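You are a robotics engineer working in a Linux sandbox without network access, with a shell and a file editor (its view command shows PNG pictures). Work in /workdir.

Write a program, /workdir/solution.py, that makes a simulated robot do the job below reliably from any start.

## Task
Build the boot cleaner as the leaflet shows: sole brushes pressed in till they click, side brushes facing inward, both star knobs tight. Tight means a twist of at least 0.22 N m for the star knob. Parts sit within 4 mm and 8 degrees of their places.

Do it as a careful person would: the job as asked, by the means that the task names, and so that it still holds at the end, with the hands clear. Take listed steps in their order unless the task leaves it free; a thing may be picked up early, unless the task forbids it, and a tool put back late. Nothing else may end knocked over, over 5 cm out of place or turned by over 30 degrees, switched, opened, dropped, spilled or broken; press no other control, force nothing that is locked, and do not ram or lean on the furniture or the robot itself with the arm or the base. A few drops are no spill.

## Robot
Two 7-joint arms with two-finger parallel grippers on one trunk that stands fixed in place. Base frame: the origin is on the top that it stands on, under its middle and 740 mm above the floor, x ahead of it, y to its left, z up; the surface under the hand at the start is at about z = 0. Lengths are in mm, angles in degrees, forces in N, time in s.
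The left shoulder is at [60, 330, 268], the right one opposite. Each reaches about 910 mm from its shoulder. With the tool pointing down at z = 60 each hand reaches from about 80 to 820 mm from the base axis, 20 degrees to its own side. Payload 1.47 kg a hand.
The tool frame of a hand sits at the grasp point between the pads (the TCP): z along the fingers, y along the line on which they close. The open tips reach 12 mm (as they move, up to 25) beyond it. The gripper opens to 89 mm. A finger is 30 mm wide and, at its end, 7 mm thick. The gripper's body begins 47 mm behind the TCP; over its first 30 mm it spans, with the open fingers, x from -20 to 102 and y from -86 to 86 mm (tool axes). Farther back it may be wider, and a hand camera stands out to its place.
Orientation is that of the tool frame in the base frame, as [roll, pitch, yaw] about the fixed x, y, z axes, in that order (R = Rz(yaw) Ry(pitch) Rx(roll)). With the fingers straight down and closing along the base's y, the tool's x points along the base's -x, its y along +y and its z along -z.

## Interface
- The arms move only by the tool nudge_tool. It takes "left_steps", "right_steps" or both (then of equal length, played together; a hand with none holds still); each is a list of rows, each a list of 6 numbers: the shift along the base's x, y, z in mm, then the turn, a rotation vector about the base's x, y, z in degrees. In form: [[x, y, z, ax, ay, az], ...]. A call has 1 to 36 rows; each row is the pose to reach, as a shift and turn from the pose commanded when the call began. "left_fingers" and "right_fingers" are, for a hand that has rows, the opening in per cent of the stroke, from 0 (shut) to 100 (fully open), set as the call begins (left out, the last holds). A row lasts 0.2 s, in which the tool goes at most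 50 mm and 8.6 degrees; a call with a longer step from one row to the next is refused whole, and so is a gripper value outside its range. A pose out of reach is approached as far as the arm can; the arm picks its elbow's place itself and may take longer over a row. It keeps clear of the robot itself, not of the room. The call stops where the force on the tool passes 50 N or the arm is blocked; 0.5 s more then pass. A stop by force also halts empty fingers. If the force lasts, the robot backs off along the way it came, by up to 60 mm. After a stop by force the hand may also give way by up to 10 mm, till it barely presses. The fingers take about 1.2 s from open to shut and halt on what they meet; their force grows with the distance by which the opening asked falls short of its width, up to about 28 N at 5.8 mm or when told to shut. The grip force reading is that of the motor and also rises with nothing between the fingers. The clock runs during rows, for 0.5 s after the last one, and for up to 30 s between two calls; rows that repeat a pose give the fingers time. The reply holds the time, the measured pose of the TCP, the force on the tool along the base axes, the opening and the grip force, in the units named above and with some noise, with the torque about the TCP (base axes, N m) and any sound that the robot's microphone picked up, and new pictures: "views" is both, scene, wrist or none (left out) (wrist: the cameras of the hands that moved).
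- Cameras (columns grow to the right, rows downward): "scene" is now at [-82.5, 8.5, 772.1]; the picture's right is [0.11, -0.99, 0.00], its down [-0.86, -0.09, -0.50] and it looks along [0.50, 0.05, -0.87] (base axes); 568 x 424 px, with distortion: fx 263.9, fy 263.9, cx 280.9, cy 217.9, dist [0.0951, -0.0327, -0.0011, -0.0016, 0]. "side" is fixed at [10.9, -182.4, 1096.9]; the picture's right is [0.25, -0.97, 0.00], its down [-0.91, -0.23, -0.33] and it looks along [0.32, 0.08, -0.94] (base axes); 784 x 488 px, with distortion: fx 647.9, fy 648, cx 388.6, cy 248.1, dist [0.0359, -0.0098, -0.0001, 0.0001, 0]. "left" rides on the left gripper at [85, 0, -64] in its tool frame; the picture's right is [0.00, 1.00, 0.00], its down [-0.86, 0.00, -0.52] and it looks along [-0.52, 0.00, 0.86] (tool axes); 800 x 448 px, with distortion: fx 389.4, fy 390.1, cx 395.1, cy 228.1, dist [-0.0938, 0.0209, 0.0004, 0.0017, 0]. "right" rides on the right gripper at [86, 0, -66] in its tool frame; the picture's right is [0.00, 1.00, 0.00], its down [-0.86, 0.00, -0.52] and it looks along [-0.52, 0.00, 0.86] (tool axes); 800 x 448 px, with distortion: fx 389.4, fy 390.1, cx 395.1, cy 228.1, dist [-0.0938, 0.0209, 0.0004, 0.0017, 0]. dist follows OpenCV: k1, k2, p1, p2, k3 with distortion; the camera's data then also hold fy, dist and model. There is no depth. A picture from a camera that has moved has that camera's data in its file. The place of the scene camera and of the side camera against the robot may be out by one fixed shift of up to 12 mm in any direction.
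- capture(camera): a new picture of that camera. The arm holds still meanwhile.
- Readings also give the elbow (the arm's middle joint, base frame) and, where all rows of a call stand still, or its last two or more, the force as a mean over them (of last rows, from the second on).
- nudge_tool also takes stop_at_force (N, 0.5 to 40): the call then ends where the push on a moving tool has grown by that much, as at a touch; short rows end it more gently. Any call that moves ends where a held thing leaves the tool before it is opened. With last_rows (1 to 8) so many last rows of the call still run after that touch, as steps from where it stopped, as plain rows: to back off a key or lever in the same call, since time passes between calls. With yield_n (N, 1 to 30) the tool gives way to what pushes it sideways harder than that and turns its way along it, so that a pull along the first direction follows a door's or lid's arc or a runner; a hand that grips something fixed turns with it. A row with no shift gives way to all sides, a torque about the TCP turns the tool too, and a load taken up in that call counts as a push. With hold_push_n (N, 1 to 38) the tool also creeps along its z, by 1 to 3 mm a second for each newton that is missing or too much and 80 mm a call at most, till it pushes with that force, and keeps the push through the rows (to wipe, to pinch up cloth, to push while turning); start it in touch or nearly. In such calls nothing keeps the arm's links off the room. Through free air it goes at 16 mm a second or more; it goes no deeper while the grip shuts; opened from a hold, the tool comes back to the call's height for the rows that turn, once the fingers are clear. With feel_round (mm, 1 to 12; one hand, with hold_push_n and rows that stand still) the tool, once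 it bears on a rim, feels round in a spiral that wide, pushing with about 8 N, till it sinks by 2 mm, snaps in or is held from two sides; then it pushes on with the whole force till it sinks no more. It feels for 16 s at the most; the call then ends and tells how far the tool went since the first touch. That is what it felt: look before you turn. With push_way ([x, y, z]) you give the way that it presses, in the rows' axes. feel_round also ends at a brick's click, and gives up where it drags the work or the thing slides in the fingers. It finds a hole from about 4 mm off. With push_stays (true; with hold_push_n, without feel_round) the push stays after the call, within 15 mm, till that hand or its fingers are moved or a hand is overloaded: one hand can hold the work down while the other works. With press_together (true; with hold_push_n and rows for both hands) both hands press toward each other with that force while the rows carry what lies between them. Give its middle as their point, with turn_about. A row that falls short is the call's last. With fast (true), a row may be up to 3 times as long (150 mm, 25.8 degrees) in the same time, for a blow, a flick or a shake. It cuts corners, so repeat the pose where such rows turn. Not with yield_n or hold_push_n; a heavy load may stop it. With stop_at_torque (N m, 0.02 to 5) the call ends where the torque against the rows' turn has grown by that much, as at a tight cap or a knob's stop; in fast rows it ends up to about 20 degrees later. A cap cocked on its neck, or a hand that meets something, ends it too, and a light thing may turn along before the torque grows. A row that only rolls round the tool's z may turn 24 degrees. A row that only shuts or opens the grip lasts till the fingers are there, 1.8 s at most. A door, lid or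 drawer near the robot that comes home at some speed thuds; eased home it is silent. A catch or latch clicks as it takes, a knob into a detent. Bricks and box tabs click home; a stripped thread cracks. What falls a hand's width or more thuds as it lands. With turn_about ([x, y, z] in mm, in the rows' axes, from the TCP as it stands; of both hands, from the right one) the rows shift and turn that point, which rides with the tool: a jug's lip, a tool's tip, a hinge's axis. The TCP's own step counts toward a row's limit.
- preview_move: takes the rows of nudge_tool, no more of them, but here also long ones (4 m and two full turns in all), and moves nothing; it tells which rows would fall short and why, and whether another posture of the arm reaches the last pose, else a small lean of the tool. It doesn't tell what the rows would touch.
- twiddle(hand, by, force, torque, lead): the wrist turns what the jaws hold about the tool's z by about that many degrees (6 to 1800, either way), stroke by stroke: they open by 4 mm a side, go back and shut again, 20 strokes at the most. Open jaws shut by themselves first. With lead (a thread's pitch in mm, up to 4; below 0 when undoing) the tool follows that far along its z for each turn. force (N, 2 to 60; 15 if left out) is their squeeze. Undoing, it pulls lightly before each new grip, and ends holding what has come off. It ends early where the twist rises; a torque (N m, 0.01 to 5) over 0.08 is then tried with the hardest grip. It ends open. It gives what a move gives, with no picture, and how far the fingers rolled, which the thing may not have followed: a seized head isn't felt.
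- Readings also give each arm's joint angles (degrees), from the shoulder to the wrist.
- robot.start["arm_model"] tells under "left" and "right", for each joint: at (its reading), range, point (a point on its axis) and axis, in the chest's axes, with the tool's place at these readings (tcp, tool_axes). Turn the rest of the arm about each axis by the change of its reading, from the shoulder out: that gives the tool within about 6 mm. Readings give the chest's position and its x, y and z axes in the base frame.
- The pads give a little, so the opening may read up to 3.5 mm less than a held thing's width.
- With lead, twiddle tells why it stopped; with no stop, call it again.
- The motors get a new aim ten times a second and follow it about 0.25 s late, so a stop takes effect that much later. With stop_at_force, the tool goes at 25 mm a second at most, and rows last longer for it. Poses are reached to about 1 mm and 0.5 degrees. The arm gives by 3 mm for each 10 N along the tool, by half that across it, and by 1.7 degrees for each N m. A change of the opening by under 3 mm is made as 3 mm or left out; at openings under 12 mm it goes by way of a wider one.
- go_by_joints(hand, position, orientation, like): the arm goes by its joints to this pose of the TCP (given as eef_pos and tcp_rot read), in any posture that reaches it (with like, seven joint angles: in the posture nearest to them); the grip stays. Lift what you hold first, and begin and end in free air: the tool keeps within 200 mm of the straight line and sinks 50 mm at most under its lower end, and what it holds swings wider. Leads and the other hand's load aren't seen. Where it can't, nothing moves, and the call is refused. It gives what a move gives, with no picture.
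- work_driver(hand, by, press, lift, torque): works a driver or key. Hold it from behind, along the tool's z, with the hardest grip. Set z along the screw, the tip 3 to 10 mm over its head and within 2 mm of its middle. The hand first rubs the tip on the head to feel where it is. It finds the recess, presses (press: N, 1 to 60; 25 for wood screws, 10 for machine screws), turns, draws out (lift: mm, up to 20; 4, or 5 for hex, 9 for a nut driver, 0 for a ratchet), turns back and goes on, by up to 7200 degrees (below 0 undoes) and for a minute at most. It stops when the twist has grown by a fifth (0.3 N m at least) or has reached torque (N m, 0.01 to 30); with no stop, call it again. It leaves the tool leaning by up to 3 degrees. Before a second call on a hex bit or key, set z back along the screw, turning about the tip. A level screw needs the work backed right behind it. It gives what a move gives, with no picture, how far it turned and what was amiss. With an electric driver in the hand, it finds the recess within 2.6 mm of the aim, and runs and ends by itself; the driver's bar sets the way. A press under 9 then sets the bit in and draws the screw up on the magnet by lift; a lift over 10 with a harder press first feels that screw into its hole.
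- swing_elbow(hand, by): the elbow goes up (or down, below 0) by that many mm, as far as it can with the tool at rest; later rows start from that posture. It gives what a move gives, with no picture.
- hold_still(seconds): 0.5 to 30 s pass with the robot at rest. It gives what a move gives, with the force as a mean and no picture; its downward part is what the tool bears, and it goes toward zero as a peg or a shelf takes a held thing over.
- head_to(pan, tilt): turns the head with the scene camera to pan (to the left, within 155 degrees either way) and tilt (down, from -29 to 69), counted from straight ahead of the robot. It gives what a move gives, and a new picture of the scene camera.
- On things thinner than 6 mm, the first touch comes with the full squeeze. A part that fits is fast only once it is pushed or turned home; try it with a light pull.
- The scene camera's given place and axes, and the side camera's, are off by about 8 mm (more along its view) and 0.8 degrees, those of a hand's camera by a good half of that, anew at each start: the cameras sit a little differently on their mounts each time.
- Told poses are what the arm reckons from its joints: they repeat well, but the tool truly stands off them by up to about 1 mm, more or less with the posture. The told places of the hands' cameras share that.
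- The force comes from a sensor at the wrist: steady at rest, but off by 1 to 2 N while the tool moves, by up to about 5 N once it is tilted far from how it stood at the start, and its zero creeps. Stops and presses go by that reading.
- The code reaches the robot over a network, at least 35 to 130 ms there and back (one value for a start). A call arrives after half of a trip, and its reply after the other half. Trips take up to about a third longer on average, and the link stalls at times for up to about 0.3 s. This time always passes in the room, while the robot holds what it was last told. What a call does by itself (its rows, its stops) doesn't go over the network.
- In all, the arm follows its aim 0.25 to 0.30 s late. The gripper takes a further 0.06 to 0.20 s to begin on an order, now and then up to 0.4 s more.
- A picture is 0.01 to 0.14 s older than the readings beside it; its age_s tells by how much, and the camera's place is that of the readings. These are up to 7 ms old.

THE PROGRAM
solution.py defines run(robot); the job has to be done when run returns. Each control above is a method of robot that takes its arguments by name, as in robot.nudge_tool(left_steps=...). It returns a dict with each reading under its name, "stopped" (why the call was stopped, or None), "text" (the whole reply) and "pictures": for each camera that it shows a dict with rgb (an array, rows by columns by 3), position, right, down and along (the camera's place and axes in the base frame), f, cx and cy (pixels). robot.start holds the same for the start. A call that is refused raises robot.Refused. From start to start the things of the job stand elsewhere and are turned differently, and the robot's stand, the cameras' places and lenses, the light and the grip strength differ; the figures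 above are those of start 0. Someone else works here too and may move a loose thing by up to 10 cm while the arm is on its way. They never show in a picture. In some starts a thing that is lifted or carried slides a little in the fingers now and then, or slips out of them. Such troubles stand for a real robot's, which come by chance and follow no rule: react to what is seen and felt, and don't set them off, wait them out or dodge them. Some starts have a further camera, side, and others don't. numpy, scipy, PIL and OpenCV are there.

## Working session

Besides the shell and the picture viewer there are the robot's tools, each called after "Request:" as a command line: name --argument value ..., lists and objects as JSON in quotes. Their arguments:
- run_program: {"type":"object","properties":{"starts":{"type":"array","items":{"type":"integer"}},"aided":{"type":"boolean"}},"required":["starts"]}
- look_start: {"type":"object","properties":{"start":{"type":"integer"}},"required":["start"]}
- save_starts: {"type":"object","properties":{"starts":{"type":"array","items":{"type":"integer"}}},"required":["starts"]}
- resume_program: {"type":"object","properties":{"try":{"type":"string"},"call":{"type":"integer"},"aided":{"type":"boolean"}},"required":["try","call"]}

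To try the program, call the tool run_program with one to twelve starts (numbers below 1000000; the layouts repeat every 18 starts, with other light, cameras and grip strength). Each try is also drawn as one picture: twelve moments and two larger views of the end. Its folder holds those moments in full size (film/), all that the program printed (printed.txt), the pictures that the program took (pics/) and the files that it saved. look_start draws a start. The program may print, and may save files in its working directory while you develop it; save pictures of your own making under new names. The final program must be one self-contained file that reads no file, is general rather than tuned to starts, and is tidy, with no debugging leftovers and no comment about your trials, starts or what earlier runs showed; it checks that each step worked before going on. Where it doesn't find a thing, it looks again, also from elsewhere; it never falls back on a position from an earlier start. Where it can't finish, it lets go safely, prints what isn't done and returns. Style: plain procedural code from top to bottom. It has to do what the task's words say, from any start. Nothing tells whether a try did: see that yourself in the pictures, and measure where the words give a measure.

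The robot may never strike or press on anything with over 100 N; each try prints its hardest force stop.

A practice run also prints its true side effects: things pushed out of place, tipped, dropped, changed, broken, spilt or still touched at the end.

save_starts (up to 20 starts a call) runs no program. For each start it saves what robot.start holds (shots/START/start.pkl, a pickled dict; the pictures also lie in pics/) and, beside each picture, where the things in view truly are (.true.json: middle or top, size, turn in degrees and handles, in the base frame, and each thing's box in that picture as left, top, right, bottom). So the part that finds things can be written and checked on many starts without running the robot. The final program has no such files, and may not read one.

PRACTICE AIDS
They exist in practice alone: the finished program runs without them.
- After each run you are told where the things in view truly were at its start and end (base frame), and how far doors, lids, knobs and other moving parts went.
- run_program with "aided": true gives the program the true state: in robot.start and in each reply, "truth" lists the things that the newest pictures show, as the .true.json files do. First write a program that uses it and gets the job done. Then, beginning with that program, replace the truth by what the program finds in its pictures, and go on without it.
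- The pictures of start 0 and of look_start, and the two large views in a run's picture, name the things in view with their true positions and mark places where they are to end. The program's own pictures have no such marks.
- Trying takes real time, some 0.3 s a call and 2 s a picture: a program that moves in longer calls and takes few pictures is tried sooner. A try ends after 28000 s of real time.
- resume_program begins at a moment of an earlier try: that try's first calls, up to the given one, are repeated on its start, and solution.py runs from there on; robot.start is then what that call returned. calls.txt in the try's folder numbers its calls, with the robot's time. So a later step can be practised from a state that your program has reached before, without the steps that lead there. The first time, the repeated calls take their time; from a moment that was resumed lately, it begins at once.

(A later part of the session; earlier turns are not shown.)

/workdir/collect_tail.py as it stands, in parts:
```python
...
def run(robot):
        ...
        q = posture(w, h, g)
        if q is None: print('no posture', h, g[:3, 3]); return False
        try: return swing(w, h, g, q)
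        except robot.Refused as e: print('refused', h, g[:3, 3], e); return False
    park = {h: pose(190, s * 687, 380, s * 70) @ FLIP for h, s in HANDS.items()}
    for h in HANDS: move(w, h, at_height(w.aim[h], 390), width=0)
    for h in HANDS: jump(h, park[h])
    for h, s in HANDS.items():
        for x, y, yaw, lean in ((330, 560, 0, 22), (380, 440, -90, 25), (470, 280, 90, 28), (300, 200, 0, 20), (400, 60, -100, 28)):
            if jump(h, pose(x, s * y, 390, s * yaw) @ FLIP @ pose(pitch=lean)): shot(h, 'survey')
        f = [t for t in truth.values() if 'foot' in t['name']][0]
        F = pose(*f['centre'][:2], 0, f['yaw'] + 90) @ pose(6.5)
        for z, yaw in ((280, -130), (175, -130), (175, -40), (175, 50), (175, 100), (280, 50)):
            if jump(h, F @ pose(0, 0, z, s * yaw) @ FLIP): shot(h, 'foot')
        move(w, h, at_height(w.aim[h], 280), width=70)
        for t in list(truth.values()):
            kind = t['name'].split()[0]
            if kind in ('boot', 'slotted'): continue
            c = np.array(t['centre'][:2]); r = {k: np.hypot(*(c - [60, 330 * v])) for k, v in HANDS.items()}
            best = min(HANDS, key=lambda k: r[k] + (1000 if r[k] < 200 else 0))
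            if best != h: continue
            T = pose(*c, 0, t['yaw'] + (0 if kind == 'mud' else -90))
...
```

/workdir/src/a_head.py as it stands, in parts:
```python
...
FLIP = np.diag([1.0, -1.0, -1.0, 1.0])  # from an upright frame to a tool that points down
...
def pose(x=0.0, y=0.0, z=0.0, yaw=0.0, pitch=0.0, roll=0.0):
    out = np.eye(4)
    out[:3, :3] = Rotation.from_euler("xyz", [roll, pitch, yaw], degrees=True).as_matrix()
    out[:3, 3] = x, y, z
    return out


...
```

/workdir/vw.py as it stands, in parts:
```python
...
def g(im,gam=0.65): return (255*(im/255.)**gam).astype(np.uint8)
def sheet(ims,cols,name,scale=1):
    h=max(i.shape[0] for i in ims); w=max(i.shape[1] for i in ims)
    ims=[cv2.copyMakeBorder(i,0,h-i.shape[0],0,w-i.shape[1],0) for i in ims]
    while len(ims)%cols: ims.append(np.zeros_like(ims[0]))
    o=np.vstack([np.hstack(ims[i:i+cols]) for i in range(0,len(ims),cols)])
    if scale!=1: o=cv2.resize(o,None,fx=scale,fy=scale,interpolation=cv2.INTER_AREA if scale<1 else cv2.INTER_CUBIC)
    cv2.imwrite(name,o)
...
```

```bash
cd /workdir; cat vis0.py; cat fitfoot.py; cat vw.py
```

```text
import numpy as np, cv2, pickle
from scipy.spatial.transform import Rotation as Rot
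from scipy.optimize import least_squares
from scipy.ndimage import map_coordinates
from vw import *
np.set_printoptions(precision=2,suppress=True,linewidth=200)
def rz(a): return Rot.from_euler('z', a, degrees=True).as_matrix()
def cam_of(s,mount=np.zeros(6)):
    p=s['pic']; R=np.array([p['right'],p['down'],p['along']]).T
    U,_,Vt=np.linalg.svd(R); R=U@Vt
    return np.array(p['position'])+R@mount[:3], R@Rot.from_rotvec(mount[3:6],degrees=True).as_matrix()
def project(s,P,mount=np.zeros(6)):
    c,R=cam_of(s,mount); p=s['pic']
    q=(P-c)@R; z=np.maximum(q[...,2],1); x=q[...,0]/z; y=q[...,1]/z
    k1,k2,p1,p2,k3=p['dist']; r2=np.minimum(x*x+y*y,3); d=1+k1*r2+k2*r2*r2+k3*r2**3
    return np.stack([p['f']*(x*d+2*p1*x*y+p2*(r2+2*x*x))+p['cx'], p['fy']*(y*d+p1*(r2+2*y*y)+2*p2*x*y)+p['cy']],-1)
def ortho(s,c,yaw,z,half,res,mount=np.zeros(6)):
    xs=np.arange(half[0],-half[0],-res); ys=np.arange(half[1],-half[1],-res)
    X,Y=np.meshgrid(xs,ys,indexing='ij')
    P=np.stack([X,Y,0*X+z],-1)@rz(yaw).T+[c[0],c[1],0]
    uv=project(s,P,mount).astype(np.float32)
    return cv2.remap(s['pic']['rgb'][:,:,::-1],uv[...,0],uv[...,1],cv2.INTER_CUBIC)
def grid(im,half,res,step=10):
    im=im.copy()
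    for x in range(-int(half[0])//step*step,int(half[0]),step):
        r=int(round((half[0]-x)/res)); cv2.line(im,(0,r),(12,r),(0,0,255),1); cv2.putText(im,str(x),(14,r+4),0,0.35,(0,0,255),1)
    for y in range(-int(half[1])//step*step,int(half[1]),step):
        r=int(round((half[1]-y)/res)); cv2.line(im,(r,0),(r,12),(0,0,255),1); cv2.putText(im,str(y),(r-10,24),0,0.35,(0,0,255),1)
    return im

def box_edges(boxes, nper=None, step=6):
    """sample points on top/vertical(/bottom for those on the table) edges"""
    P=[];D=[];N=[];cnt=[];k=0
    for b in boxes:
        x0,x1,y0,y1,z0,z1=b[:6]
        es=[((x0,y0,z1),(x1,y0,z1)),((x0,y1,z1),(x1,y1,z1)),((x0,y0,z1),(x0,y1,z1)),((x1,y0,z1),(x1,y1,z1)),
            ((x0,y0,z0),(x1,y0,z0)),((x0,y1,z0),(x1,y1,z0)),((x0,y0,z0),(x0,y1,z0)),((x1,y0,z0),(x1,y1,z0)),
            ((x0,y0,z0),(x0,y0,z1)),((x1,y0,z0),(x1,y0,z1)),((x0,y1,z0),(x0,y1,z1)),((x1,y1,z0),(x1,y1,z1))]
        for j,(a,c) in enumerate(es):
            a=np.array(a,float);c=np.array(c,float);L=np.linalg.norm(c-a)
            n=nper[k] if nper is not None else max(1,int(L/step)); cnt.append(n); k+=1
            t=(np.arange(n)+0.5)/n*0.9+0.05
            P.append(a+t[:,None]*(c-a)); D.append(np.tile((c-a)/max(L,1e-6),(n,1))); N.append(np.full(n,j))
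    return np.vstack(P),np.vstack(D),np.concatenate(N),cnt
def hidden(P,eye,boxes,eps=0.05):
    d=eye-P; out=np.zeros(len(P),bool)
    for b in boxes:
        lo=np.array(b[0:6:2])+eps; hi=np.array(b[1:6:2])-eps
        with np.errstate(divide='ignore',invalid='ignore'):
            t0=(lo-P)/d; t1=(hi-P)/d
        a=np.minimum(t0,t1).max(1); c=np.maximum(t0,t1).min(1)
        out|=(c>np.maximum(a,0))&(a<1)
    return out
def search(img,uv,nrm,rng):
    ts=np.arange(-rng-1,rng+1.01,0.5)
    tan=np.stack([-nrm[:,1],nrm[:,0]],1)
    pr=0
    for o in (-1.5,0,1.5):
        q=(uv[:,None]+ts[None,:,None]*nrm[:,None]+o*tan[:,None]).astype(np.float32)
        pr=pr+cv2.remap(img,q[...,0],q[...,1],cv2.INTER_CUBIC,borderMode=cv2.BORDER_REPLICATE)/3
    gr=np.linalg.norm(pr[:,2:]-pr[:,:-2],axis=2); t=ts[1:-1]
    w=gr*np.exp(-0.5*(t/rng)**2)[None]
    pk=(gr[:,1:-1]>=gr[:,2:])&(gr[:,1:-1]>=gr[:,:-2])
    i=np.argmax(w[:,1:-1]*pk,1)+1; r=np.arange(len(uv))
    a,b,c=gr[r,i-1],gr[r,i],gr[r,i+1]
    off=t[i]+0.5*np.clip(0.5*(a-c)/(a-2*b+c-1e-9),-0.5,0.5)
    return off, b*pk[r,i-1]
def fingermask(s):
    m=np.zeros((448,800),np.uint8)
    o=s['opening'][s['cam']]; ext=np.sqrt(55**2-(35.465-(88.8-o)/2)**2)-42.04+12
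    p,R=s['pose'][s['cam']]
    for sg in (-1,1):
        for (y0,y1,z0,z1) in ((-1,10,ext+2,ext-25),(-1,20,ext-22,ext-50),(-1,32,ext-42,ext-62)):
            P=np.array([[x,sg*(o/2+y),z] for x in(-18,18) for y in (y0,y1) for z in (z0,z1)])@R.T+p
            cv2.fillConvexPoly(m,cv2.convexHull(project(s,P).astype(np.int32)),1)
    return cv2.dilate(m,np.ones((25,25),np.uint8))
def fit(shots,par,free,model,rngs=(8,6,4,3,2,2),thr=0.03,extra=None,kinds=range(12),step=6):
    """par: dict with x,y,z,yaw,m0..m5 and dims"""
    imgs=[cv2.GaussianBlur(np.log(s['pic']['rgb'].astype(np.float32)+20),(0,0),0.7) for s in shots]
    fm=[fingermask(s) if s['cam'] in('left','right') else np.zeros(s['pic']['rgb'].shape[:2]) for s in shots]
    cnt=box_edges(model(par),step=step)[3]
    def world(par):
        P,D,N,_=box_edges(model(par),cnt); R=rz(par['yaw'])
        return P,P@R.T+[par['x'],par['y'],par['z']],D@R.T,N
    mt=lambda par:np.array([par['m%d'%i] for i in range(6)])
    for rng in rngs:
        P,W,D,N=world(par); obs=[]
        for s,img,m in zip(shots,imgs,fm):
            eye=(cam_of(s,mt(par))[0]-[par['x'],par['y'],par['z']])@rz(par['yaw'])
            uv=project(s,W,mt(par)); t=project(s,W+D,mt(par))-uv; t/=np.linalg.norm(t,axis=1)[:,None]+1e-9
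            n=np.stack([-t[:,1],t[:,0]],1); H,Wd=m.shape
            ok=~hidden(P,eye,model(par))&(uv[:,0]>5)&(uv[:,0]<Wd-6)&(uv[:,1]>5)&(uv[:,1]<H-6)&np.isin(N,kinds)
            ok[ok]=m[uv[ok,1].astype(int),uv[ok,0].astype(int)]==0
            i=np.nonzero(ok)[0]
            if len(i)==0: obs.append((i,uv[i],n[i])); continue
            off,st=search(img,uv[i],n[i],rng); k=st>thr
            obs.append((i[k],uv[i[k]]+off[k,None]*n[i[k]],n[i[k]]))
        x0=np.array([par[k] for k in free],float)
        def res(x):
            p=dict(par); p.update(zip(free,x)); W=world(p)[1]
            return np.concatenate([((project(s,W[i],mt(p))-uv)*n).sum(1) for s,(i,uv,n) in zip(shots,obs)]+[(x-x0)*0.3]+([extra(p)] if extra else []))
        r=least_squares(res,x0,loss='cauchy',f_scale=max(0.5,rng/4),max_nfev=12)
        par=dict(par); par.update(zip(free,r.x))
    print('n',len(r.fun),'median',np.median(abs(r.fun)).round(2),{k:round(float(par[k]),2) for k in free})
    return par,obs
def overlay(s,par,model,crop=None,zoom=2,gam=0.55,extra=None):
    mt=np.array([par['m%d'%i] for i in range(6)])
    P,D,N,_=box_edges(model(par),step=2); t=[par['x'],par['y'],par['z']]; R=rz(par['yaw'])
    eye=(cam_of(s,mt)[0]-t)@R
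    P=P[~hidden(P,eye,model(par))]
    if extra is not None: P=np.vstack([P,extra])
    uv=project(s,P@R.T+t,mt)
    im=cv2.resize(bgr(s,gam,False),None,fx=zoom,fy=zoom,interpolation=cv2.INTER_CUBIC)
    q=((uv+0.5)*zoom-0.5).round().astype(int)
    for u,v in q:
        if 0<=u<im.shape[1] and 0<=v<im.shape[0]: im[v,u]=(255,0,255)
    lo=np.clip(q.min(0)-25,0,None); hi=q.max(0)+25
    return im[lo[1]:hi[1],lo[0]:hi[0]][::-1,::-1].copy()
from vis0 import *
sh=pickle.load(open('runs/003_start0/shots.pkl','rb'))[:11]
def model(p):
    t=p['t']; B=[(p['xf'],p['xb'],-p['w'],p['w'],0,t)]
    for sg in(-1,1):
        def add(x0,x1,y0,y1,z): B.append((x0,x1,*sorted((sg*y0,sg*y1)),t,z))
        add(-p['rl'],p['rl'],p['a0'],p['a1'],p['h'])
        add(-p['rl'],p['rl'],p['b0'],p['b1'],p['h'])
        add(-p['sl'],p['sl'],p['c0'],p['c1'],p['hs'])
        add(p['p0'],p['p1'],p['q0'],p['q2'],p['hp'])
        add(p['p2'],p['p3'],p['q0'],p['q2'],p['hp'])
        add(p['p1'],p['p2'],p['q1'],p['q2'],p['hp'])
    B.append((p['e0'],p['e1'],-p['el'],p['el'],t,p['he']))
    B.append((-p['e1'],-p['e0'],-p['el'],p['el'],t,p['he']))
    return B
par=dict(x=378.5,y=58.6,z=0,yaw=-4,t=8,xf=-94,xb=82,w=128,rl=57,a0=21,a1=32.5,b0=74.5,b1=87.5,c0=118,c1=124,sl=57,h=16,hs=16,he=16,p0=-92,p1=-87,p2=-80,p3=-75,q0=75,q1=88,q2=94,hp=34,e0=68,e1=73.5,el=71,m0=0,m1=0,m2=0,m3=0,m4=0,m5=0)
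M=['m%d'%i for i in range(6)]
if __name__=='__main__':
    par,_=fit(sh,par,['x','y','yaw','z','xf','xb','w']+M,model,rngs=(10,8,6,4),kinds=range(4))
    par,_=fit(sh,par,[k for k in par if k!='z'],model,rngs=(4,3,3,2,2,2),kinds=[0,1,2,3,8,9,10,11])
    par,_=fit(sh,par,[k for k in par],model,rngs=(2,2,1.5))
    pickle.dump(par,open('my/footpar.pkl','wb'))
    sheet([overlay(sh[i],par,model,zoom=3) for i in (0,4)],1,'my/a.png')
import pickle,cv2,numpy as np,sys
def g(im,gam=0.65): return (255*(im/255.)**gam).astype(np.uint8)
def sheet(ims,cols,name,scale=1):
    h=max(i.shape[0] for i in ims); w=max(i.shape[1] for i in ims)
    ims=[cv2.copyMakeBorder(i,0,h-i.shape[0],0,w-i.shape[1],0) for i in ims]
    while len(ims)%cols: ims.append(np.zeros_like(ims[0]))
    o=np.vstack([np.hstack(ims[i:i+cols]) for i in range(0,len(ims),cols)])
    if scale!=1: o=cv2.resize(o,None,fx=scale,fy=scale,interpolation=cv2.INTER_AREA if scale<1 else cv2.INTER_CUBIC)
    cv2.imwrite(name,o)
def bgr(s,gam=0.65,label=True,flip=False):
    im=g(s['pic']['rgb'][:,:,::-1],gam)
    if flip: im=im[::-1,::-1]
    im=im.copy()
    if label: cv2.putText(im,str(s['tag']),(5,20),0,0.6,(0,0,255),2)
    return im
if __name__=='__main__':
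    sh=pickle.load(open(sys.argv[1],'rb'))
    idx=eval(sys.argv[2]) if len(sys.argv)>2 else range(len(sh))
    print([(i,s['tag']) for i,s in enumerate(sh)])
    sheet([bgr(sh[i],flip=sh[i]['cam'] in('left','right')) for i in idx],int(sys.argv[3]) if len(sys.argv)>3 else 2,'my/a.png',float(sys.argv[4]) if len(sys.argv)>4 else 1)
```

```bash
cd /workdir; ls runs/010_start16 runs/010_start16/pics | head -30; ls runs/006_start0; python3 - <<'E'
import pickle
d=pickle.load(open('runs/010_start16/data.pkl','rb'))
print(d['start'].keys())
print([(i,s['hand'][0],s['tag']) for i,s in enumerate(d['shots'])])
print({k:(v if k!='rgb' else 0) for k,v in d['shots'][0]['pic'].items()})
print(d['shots'][0]['reply'])
for t in d['truth']: print(t)
E
```

```text
runs/010_start16:
calls.txt
data.pkl
film
film.png
pics
printed.txt
solution.py

runs/010_start16/pics:
000_left.json
000_left.png
000_right.json
000_right.png
000_scene.json
000_scene.png
000_side.json
000_side.png
008_left.json
008_left.png
010_left.json
010_left.png
013_left.json
013_left.png
015_left.json
015_left.png
018_left.json
018_left.png
020_left.json
020_left.png
calls.txt
film
film.png
pics
printed.txt
shots.pkl
solution.py
dict_keys(['stopped', 'clock', 'left_eef_pos', 'left_tcp_rot', 'left_wrist_force', 'left_ft_torque', 'left_opening', 'left_finger_force', 'left_joint angles', 'left_elbow', 'right_eef_pos', 'right_tcp_rot', 'right_wrist_force', 'right_ft_torque', 'right_opening', 'right_finger_force', 'right_joint angles', 'right_elbow', 'chest position', 'chest axes', 'head pan, tilt', 'arm_model'])
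[(0, 'l', 'survey'), (1, 'l', 'survey'), (2, 'l', 'survey'), (3, 'l', 'survey'), (4, 'l', 'survey'), (5, 'l', 'foot'), (6, 'l', 'foot'), (7, 'l', 'foot'), (8, 'l', 'foot'), (9, 'l', 'foot'), (10, 'l', 'foot'), (11, 'l', 'rain'), (12, 'l', 'mud'), (13, 'l', 'sole'), (14, 'l', 'sole'), (15, 'r', 'survey'), (16, 'r', 'survey'), (17, 'r', 'survey'), (18, 'r', 'survey'), (19, 'r', 'survey'), (20, 'r', 'foot'), (21, 'r', 'foot'), (22, 'r', 'foot'), (23, 'r', 'foot'), (24, 'r', 'foot'), (25, 'r', 'foot'), (26, 'r', 'side'), (27, 'r', 'side'), (28, 'r', 'sole'), (29, 'r', 'star')]
{'position': array([385.7, 558.5, 482.9]), 'right': array([ 0.0025, -1.    , -0.0038]), 'down': array([-0.9871, -0.0031,  0.1602]), 'along': array([-0.1602,  0.0033, -0.9871]), 'f': 389.4, 'cx': 395.1, 'cy': 228.1, 'fy': 390.1, 'dist': array([-0.0938,  0.0209,  0.0004,  0.0017,  0.    ]), 'model': 'radial', 'age_s': 0.019, 'rgb': 0}
{'stopped': None, 'clock': 11.5, 'left_eef_pos': [329.8, 559.7, 389.8], 'left_tcp_rot': [-179.7, -21.8, -0.1], 'left_wrist_force': [-0.1, 0.1, 0.3], 'left_ft_torque': [0.0, 0.02, 0.01], 'left_opening': 0.0, 'left_finger_force': 21.8, 'left_joint angles': [-18.7, -39.8, -21.3, 128.4, -0.5, 71.6, -37.4], 'left_elbow': [-87.9, 299.8, 523.9], 'right_eef_pos': [190.2, -686.7, 379.8], 'right_tcp_rot': [-180.0, 0.0, -69.8], 'right_wrist_force': [0.0, 0.0, -0.6], 'right_ft_torque': [0.0, -0.01, 0.0], 'right_opening': 0.0, 'right_finger_force': 21.9, 'right_joint angles': [-71.1, -18.1, 0.9, 110.4, 0.3, 87.7, -0.4], 'right_elbow': [47.1, -291.0, 563.0], 'chest position': [-0.2, 0.1, 268.2], 'chest axes': [[1.0, 0.0, 0.0], [0.0, 1.0, 0.0], [0.0, 0.0, 1.0]], 'head pan, tilt': [2.0, 63.8]}
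{'name': 'boot cleaner foot', 'centre': [364.0, 31.0, 55.0], 'size': [270.0, 183.0, 109.0], 'yaw': -91.0, 'tilt': 0, 'foot_top_z': [0.0, 109.0]}
{'name': 'side brush', 'centre': [247.0, 305.0, 43.0], 'size': [56.0, 140.0, 85.0], 'yaw': 81.0, 'tilt': 0, 'foot_top_z': [0.0, 85.0]}
{'name': 'rain cover', 'centre': [208.0, -311.0, 8.0], 'size': [38.0, 140.0, 15.0], 'yaw': 66.0, 'tilt': 0, 'foot_top_z': [0.0, 15.0]}
{'name': 'side brush', 'centre': [456.0, -213.0, 43.0], 'size': [56.0, 140.0, 85.0], 'yaw': -173.0, 'tilt': 0, 'foot_top_z': [0.0, 85.0]}
{'name': 'rain cover', 'centre': [128.0, 82.0, 8.0], 'size': [38.0, 140.0, 15.0], 'yaw': -139.0, 'tilt': 0, 'foot_top_z': [0.0, 15.0]}
{'name': 'mud bar', 'centre': [495.0, 18.0, 29.0], 'size': [180.0, 6.0, 45.0], 'yaw': -90.0, 'tilt': 0, 'foot_top_z': [6.0, 51.0]}
{'name': 'sole brush', 'centre': [447.0, 270.0, 19.0], 'size': [42.0, 140.0, 38.0], 'yaw': -145.0, 'tilt': 0, 'foot_top_z': [0.0, 38.0]}
{'name': 'sole brush', 'centre': [462.0, 446.0, 19.0], 'size': [42.0, 140.0, 38.0], 'yaw': -128.0, 'tilt': 0, 'foot_top_z': [0.0, 38.0]}
{'name': 'sole brush', 'centre': [298.0, -180.0, 19.0], 'size': [42.0, 140.0, 38.0], 'yaw': 104.0, 'tilt': 0, 'foot_top_z': [0.0, 38.0]}
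{'name': 'star knob', 'centre': [146.0, -77.0, 12.0], 'size': [36.0, 36.0, 24.0], 'yaw': -27.0, 'tilt': 0, 'foot_top_z': [0.0, 24.0]}
{'name': 'star knob', 'centre': [164.0, -190.0, 12.0], 'size': [36.0, 36.0, 24.0], 'yaw': -88.0, 'tilt': 0, 'foot_top_z': [0.0, 24.0]}
{'name': 'boot cleaner leaflet', 'centre': [651.0, -265.0, 133.0], 'size': [420.0, 193.0, 265.0], 'yaw': -89.0, 'tilt': 0, 'foot_top_z': [0.0, 265.0]}
{'name': 'slotted rest', 'centre': [495.0, 18.0, 9.0], 'size': [120.0, 40.0, 18.0], 'yaw': -90.0, 'tilt': 0, 'foot_top_z': [0.0, 18.0]}
```

```bash
cd /workdir; cat > dat.py <<'E'
import pickle,cv2,numpy as np,glob
from vw import sheet,g
np.set_printoptions(precision=2,suppress=True,linewidth=200)
def load(name):
    f=name if name.endswith('.pkl') else sorted(glob.glob('runs/*_start%s/data.pkl'%name))[-1]
    d=pickle.load(open(f,'rb'))
    for s in d['shots']: s['pic']['rgb']=cv2.imdecode(s['pic']['rgb'],1)
    return d
def show(s,gam=0.65): return g(s['pic']['rgb'][::-1,::-1,::-1],gam).copy()
E
python3 - <<'E'
from dat import *
d=load('16')
sheet([show(s) for s in d['shots'] if s['tag']=='survey'],2,'my/a.png',0.8)
sheet([show(d['shots'][i]) for i in (5,6,7,11,12,13,26,29)],2,'my/b.png',0.9)
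E
```

```text
(no output)
```

View /workdir/my/a.png

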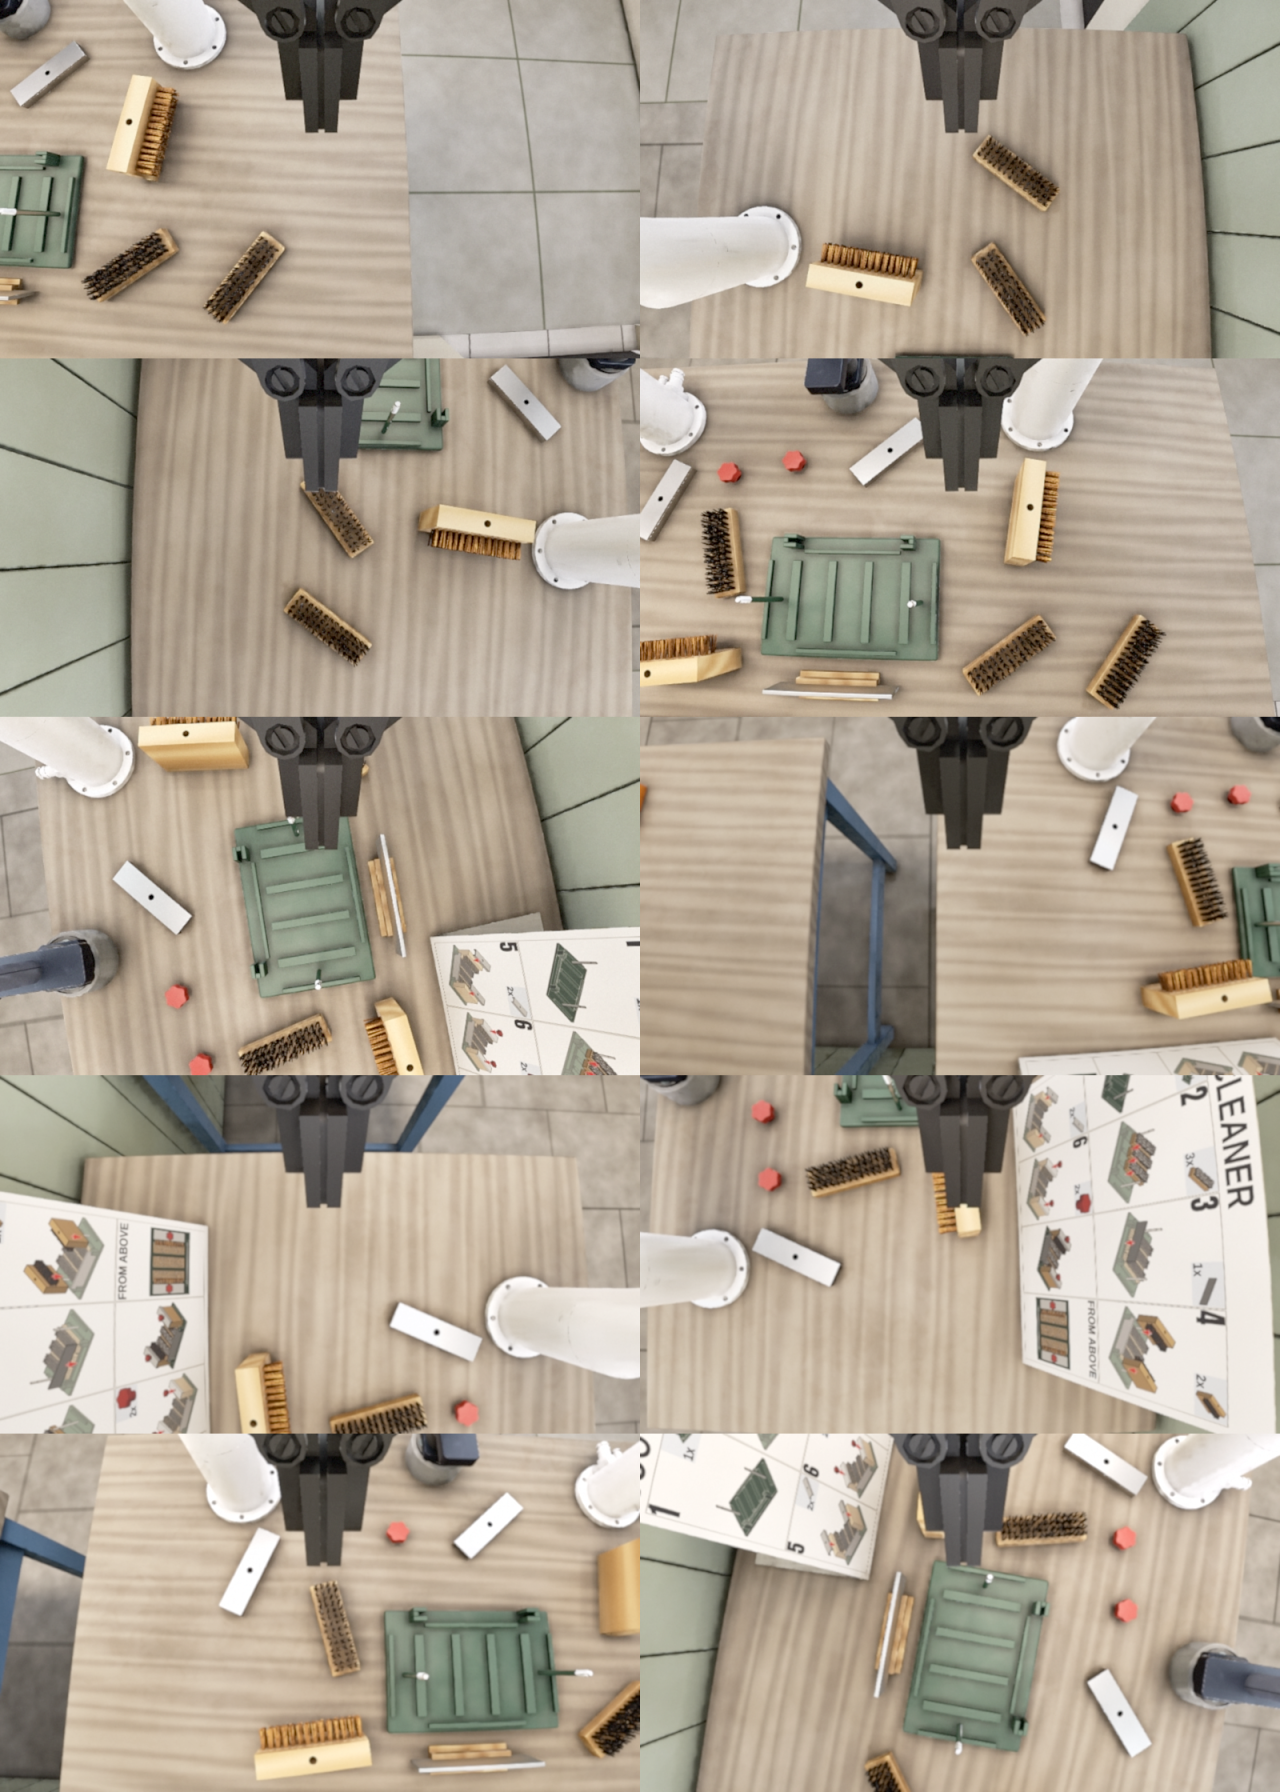

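View /workdir/my/b.png

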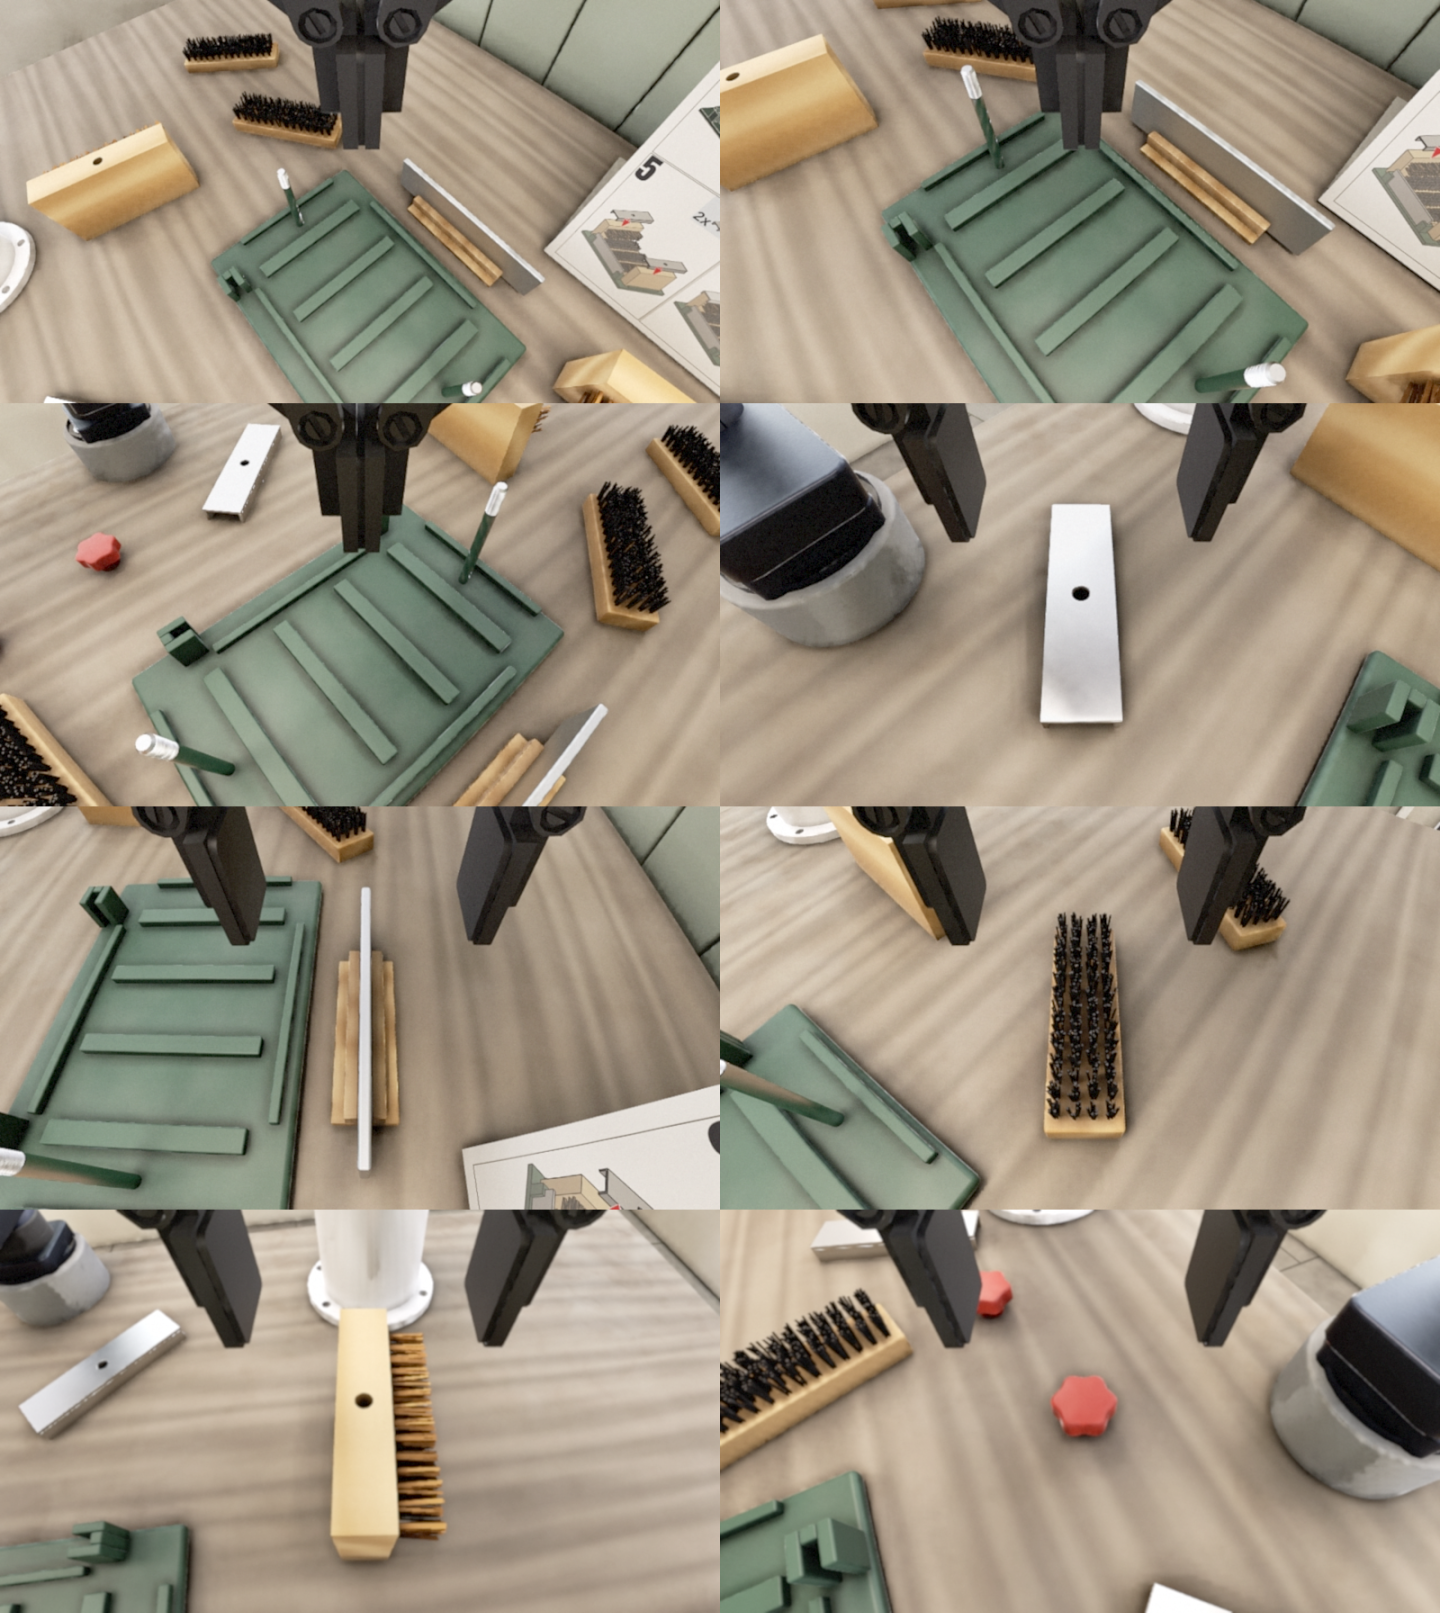

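```bash
cd /workdir; ls shots/3/pics; python3 - <<'E'
from dat import *
ims=[]
for i in range(18):
    f=[f for f in glob.glob('shots/%d/pics/*right.png'%i)][0]
    ims.append(cv2.imread(f)[::-1,::-1].copy())
sheet(ims,3,'my/a.png',0.6)
E
```

```text
000_left.json
000_left.png
000_left.true.json
000_right.json
000_right.png
000_right.true.json
000_scene.json
000_scene.png
000_scene.true.json
000_side.json
000_side.png
000_side.true.json
```

View /workdir/my/a.png

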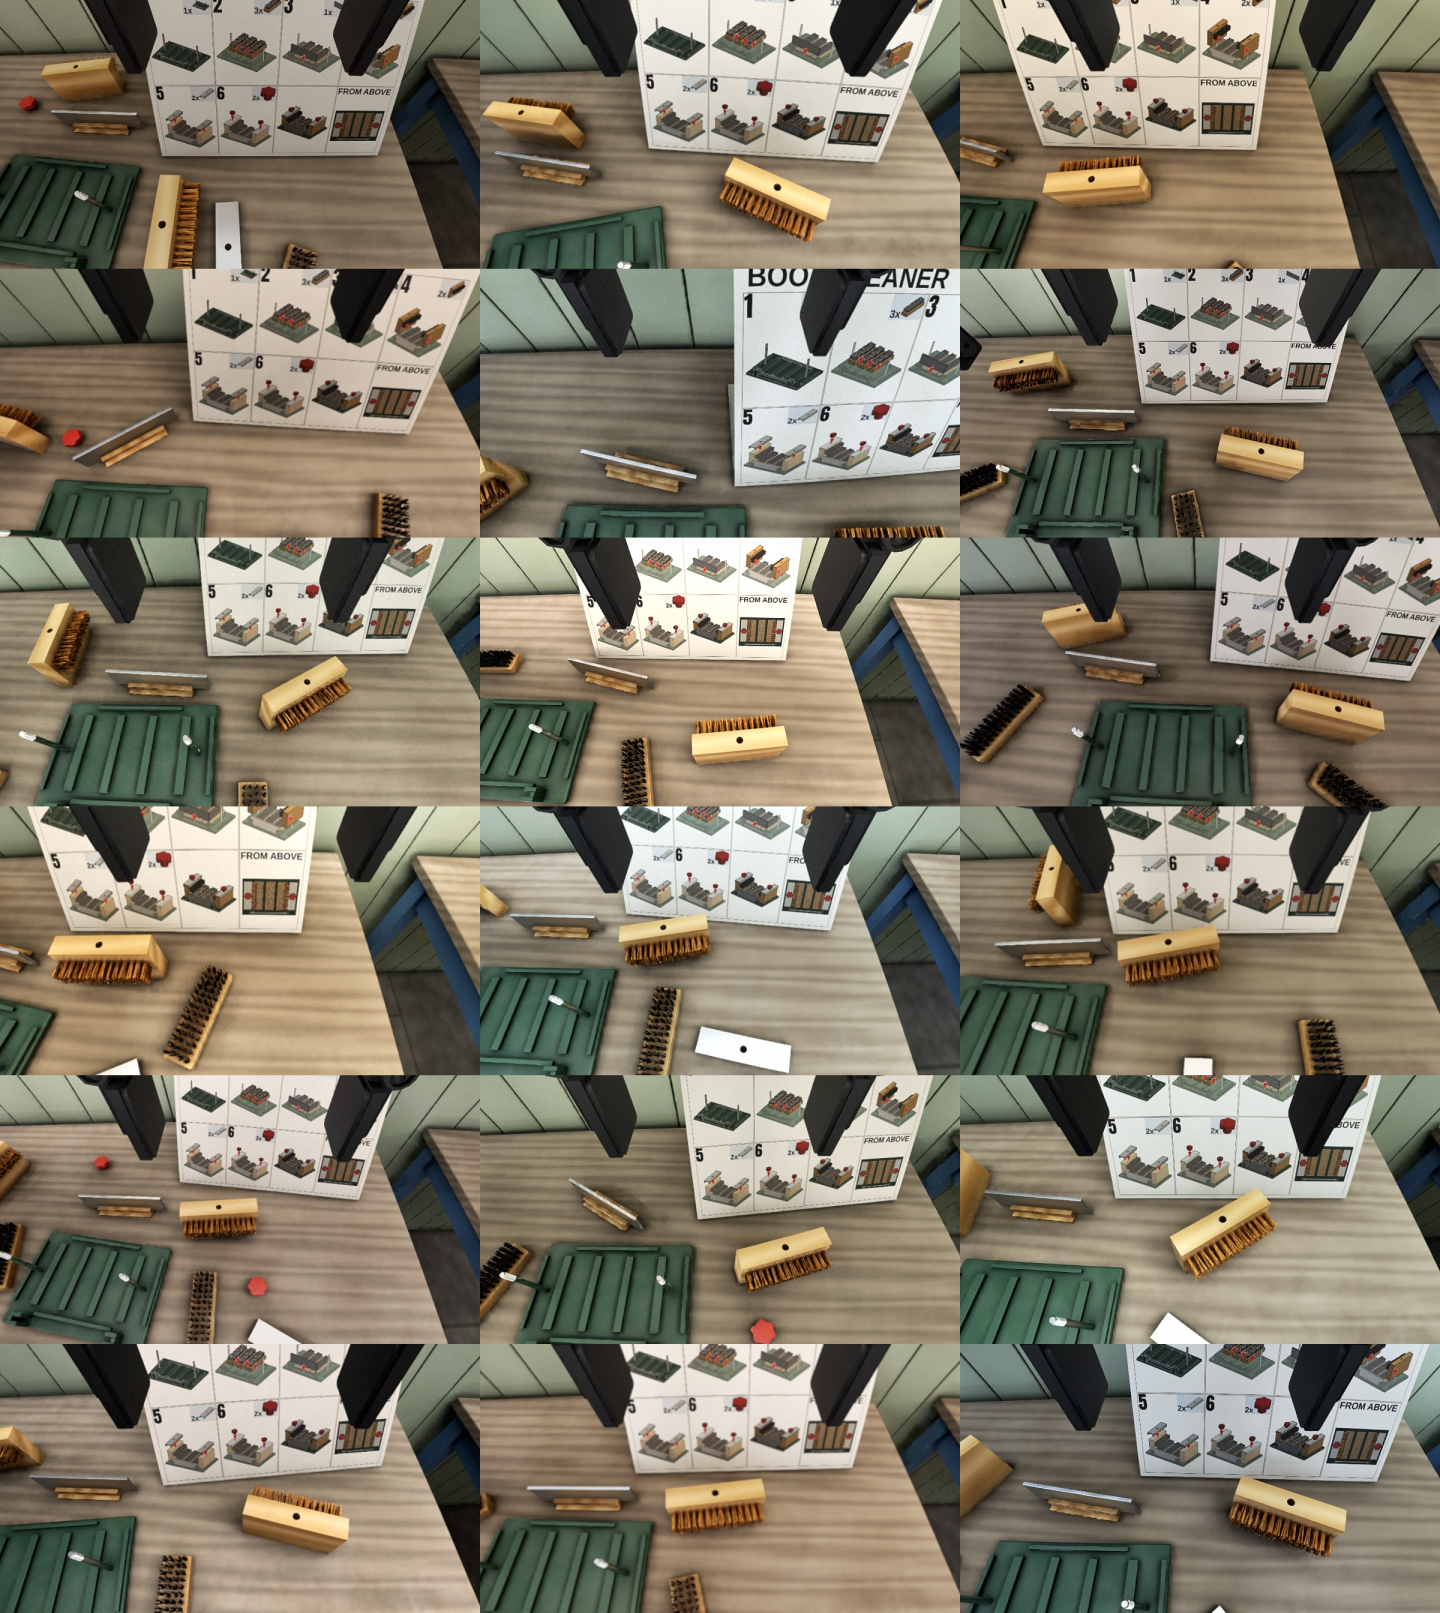

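```bash
cd /workdir; python3 - <<'E'
s=open('collect_tail.py').read()
s=s.replace("((330, 560, 0, 22), (380, 440, -90, 25), (470, 280, 90, 28), (300, 200, 0, 20), (400, 60, -100, 28))","((380, 470, -90, 28), (500, 380, 0, 28), (330, 260, 90, 28), (250, 130, 0, 20), (480, 60, -90, 28))")
s=s.replace("((280, -130), (175, -130), (175, -40), (175, 50), (175, 100), (280, 50))","((290, -130), (185, -130), (185, -40), (185, 50), (290, 80))").replace("F @ pose(0, 0, z, s * yaw) @ FLIP)","F @ pose(0, 0, z, s * yaw) @ FLIP @ pose(pitch=10))")
open('collect_tail.py','w').write(s)
E
cat src/a_head.py src/b_arm.py collect_tail.py > solution.py
```

```text
(no output)
```

Request:
run_program --starts '[21,22,25,26]' --aided true

```text
start 21: the program ran to its end; ended at 127 s after 84 calls; force stops 0; side effects: none; picture: runs/011_start21/film.png
truly, at the start (base frame, mm): boot cleaner foot middle [359.0, 166.0, 55.0], turned -91.0 degrees; side brush middle [545.0, 412.0, 43.0], turned -14.0 degrees; rain cover middle [135.0, 28.0, 8.0], turned 6.0 degrees; side brush middle [308.0, -68.0, 43.0], turned -159.0 degrees; rain cover middle [159.0, 147.0, 8.0], turned 89.0 degrees; mud bar middle [527.0, 172.0, 29.0], turned -58.0 degrees; sole brush middle [238.0, 381.0, 19.0], turned 76.0 degrees; sole brush middle [386.0, 563.0, 19.0], turned -23.0 degrees; sole brush middle [358.0, -255.0, 19.0], turned -106.0 degrees; star knob middle [528.0, 287.0, 12.0], turned -85.0 degrees; star knob middle [220.0, -111.0, 12.0], turned 92.0 degrees; slotted rest middle [527.0, 172.0, 9.0], turned -58.0 degrees
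truly, at the end (base frame, mm): boot cleaner foot middle [359.0, 166.0, 55.0], turned -91.0 degrees; side brush middle [545.0, 412.0, 43.0], turned -14.0 degrees; rain cover middle [135.0, 28.0, 8.0], turned 6.0 degrees; side brush middle [308.0, -68.0, 43.0], turned -159.0 degrees; rain cover middle [159.0, 147.0, 8.0], turned 89.0 degrees; mud bar middle [527.0, 172.0, 29.0], turned -58.0 degrees; sole brush middle [238.0, 381.0, 19.0], turned 76.0 degrees; sole brush middle [386.0, 563.0, 19.0], turned -23.0 degrees; sole brush middle [358.0, -255.0, 19.0], turned -106.0 degrees; star knob middle [528.0, 287.0, 12.0], turned -85.0 degrees; star knob middle [220.0, -111.0, 12.0], turned 92.0 degrees
no posture right [252.55443589 377.37117157 270.        ]
29 shots 13 things

start 22: the program ran to its end; ended at 113 s after 78 calls; force stops 0; side effects: none; picture: runs/011_start22/film.png
truly, at the start (base frame, mm): boot cleaner foot middle [370.0, 110.0, 55.0], turned -90.0 degrees; side brush middle [441.0, 377.0, 43.0], turned -136.0 degrees; rain cover middle [146.0, -165.0, 8.0], turned 104.0 degrees; side brush middle [398.0, -198.0, 43.0], turned -2.0 degrees; rain cover middle [148.0, 208.0, 8.0], turned -155.0 degrees; mud bar middle [514.0, 133.0, 29.0], turned -102.0 degrees; sole brush middle [209.0, 392.0, 19.0], turned 76.0 degrees; sole brush middle [258.0, 548.0, 19.0], turned -44.0 degrees; sole brush middle [227.0, -75.0, 19.0], turned -90.0 degrees; star knob middle [235.0, 186.0, 12.0], turned -74.0 degrees; star knob middle [165.0, 54.0, 12.0], turned -79.0 degrees; boot cleaner leaflet middle [596.0, -214.0, 133.0], turned -88.0 degrees; slotted rest middle [514.0, 133.0, 9.0], turned -102.0 degrees
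truly, at the end (base frame, mm): boot cleaner foot middle [370.0, 110.0, 55.0], turned -90.0 degrees; side brush middle [441.0, 377.0, 43.0], turned -136.0 degrees; rain cover middle [146.0, -165.0, 8.0], turned 104.0 degrees; side brush middle [398.0, -198.0, 43.0], turned -2.0 degrees; rain cover middle [148.0, 208.0, 8.0], turned -155.0 degrees; mud bar middle [514.0, 133.0, 29.0], turned -102.0 degrees; sole brush middle [209.0, 392.0, 19.0], turned 76.0 degrees; sole brush middle [258.0, 548.0, 19.0], turned -44.0 degrees; sole brush middle [227.0, -75.0, 19.0], turned -90.0 degrees; star knob middle [235.0, 186.0, 12.0], turned -74.0 degrees; star knob middle [165.0, 54.0, 12.0], turned -79.0 degrees
refused left [ 131.44556411 -168.62882843  270.        ] it found no way there; nothing moved
refused right [141.66072607 221.59461681 270.        ] it found no way there; nothing moved
no posture right [194.44556411 395.62882843 270.        ]
27 shots 13 things

start 25: the program ran to its end; ended at 116 s after 81 calls; force stops 0; side effects: none; picture: runs/011_start25/film.png
truly, at the start (base frame, mm): boot cleaner foot middle [362.0, -122.0, 55.0], turned -90.0 degrees; side brush middle [416.0, 124.0, 43.0], turned -10.0 degrees; side brush middle [375.0, -535.0, 43.0], turned 5.0 degrees; rain cover middle [102.0, -60.0, 8.0], turned -12.0 degrees; mud bar middle [507.0, -283.0, 29.0], turned -104.0 degrees; sole brush middle [269.0, 222.0, 19.0], turned 4.0 degrees; sole brush middle [541.0, 25.0, 19.0], turned -179.0 degrees; sole brush middle [310.0, -372.0, 19.0], turned -77.0 degrees; star knob middle [234.0, -238.0, 12.0], turned -91.0 degrees; star knob middle [167.0, -265.0, 12.0], turned -1.0 degrees; boot cleaner leaflet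 middle [654.0, -439.0, 133.0], turned -90.0 degrees; slotted rest middle [507.0, -283.0, 9.0], turned -104.0 degrees
truly, at the end (base frame, mm): boot cleaner foot middle [362.0, -122.0, 55.0], turned -90.0 degrees; side brush middle [416.0, 124.0, 43.0], turned -10.0 degrees; rain cover middle [139.0, -494.0, 8.0], turned 166.0 degrees; side brush middle [375.0, -535.0, 43.0], turned 5.0 degrees; rain cover middle [102.0, -60.0, 8.0], turned -12.0 degrees; mud bar middle [507.0, -283.0, 29.0], turned -104.0 degrees; sole brush middle [269.0, 222.0, 19.0], turned 4.0 degrees; sole brush middle [541.0, 25.0, 19.0], turned -179.0 degrees; sole brush middle [310.0, -372.0, 19.0], turned -77.0 degrees; star knob middle [234.0, -238.0, 12.0], turned -91.0 degrees; star knob middle [167.0, -265.0, 12.0], turned -1.0 degrees
refused left [ 166.7382139  -279.99771543  270.        ] it found no way there; nothing moved
no posture left [ 135.37117157 -508.55443589  270.        ]
28 shots 13 things

start 26: the program ran to its end; ended at 113 s after 77 calls; force stops 0; side effects: none; picture: runs/011_start26/film.png
truly, at the start (base frame, mm): boot cleaner foot middle [373.0, 112.0, 55.0], turned -92.0 degrees; side brush middle [638.0, 299.0, 43.0], turned 15.0 degrees; rain cover middle [169.0, -24.0, 8.0], turned -11.0 degrees; side brush middle [435.0, -153.0, 43.0], turned -16.0 degrees; rain cover middle [204.0, 331.0, 8.0], turned 81.0 degrees; mud bar middle [535.0, 225.0, 29.0], turned -99.0 degrees; sole brush middle [184.0, 474.0, 19.0], turned 118.0 degrees; sole brush middle [422.0, 409.0, 19.0], turned -118.0 degrees; sole brush middle [297.0, -181.0, 19.0], turned -41.0 degrees; star knob middle [310.0, 483.0, 12.0], turned -171.0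 degrees; star knob middle [194.0, 261.0, 12.0], turned 71.0 degrees; slotted rest middle [535.0, 225.0, 9.0], turned -99.0 degrees; boot cleaner leaflet middle [633.0, -181.0, 133.0], turned -96.0 degrees
truly, at the end (base frame, mm): boot cleaner foot middle [373.0, 112.0, 55.0], turned -92.0 degrees; side brush middle [638.0, 299.0, 43.0], turned 15.0 degrees; rain cover middle [169.0, -24.0, 8.0], turned -11.0 degrees; side brush middle [435.0, -153.0, 43.0], turned -16.0 degrees; rain cover middle [204.0, 331.0, 8.0], turned 81.0 degrees; mud bar middle [535.0, 225.0, 29.0], turned -99.0 degrees; sole brush middle [184.0, 474.0, 19.0], turned 118.0 degrees; sole brush middle [422.0, 409.0, 19.0], turned -118.0 degrees; sole brush middle [297.0, -181.0, 19.0], turned -41.0 degrees; star knob middle [310.0, 483.0, 12.0], turned -171.0 degrees; star knob middle [194.0, 261.0, 12.0], turned 71.0 degrees
no posture right [218.81532511 328.65348302 270.        ]
no posture right [197.24421389 481.04207344 270.        ]
refused right [179.81722137 265.88352232 270.        ] it found no way there; nothing moved
27 shots 13 things
```

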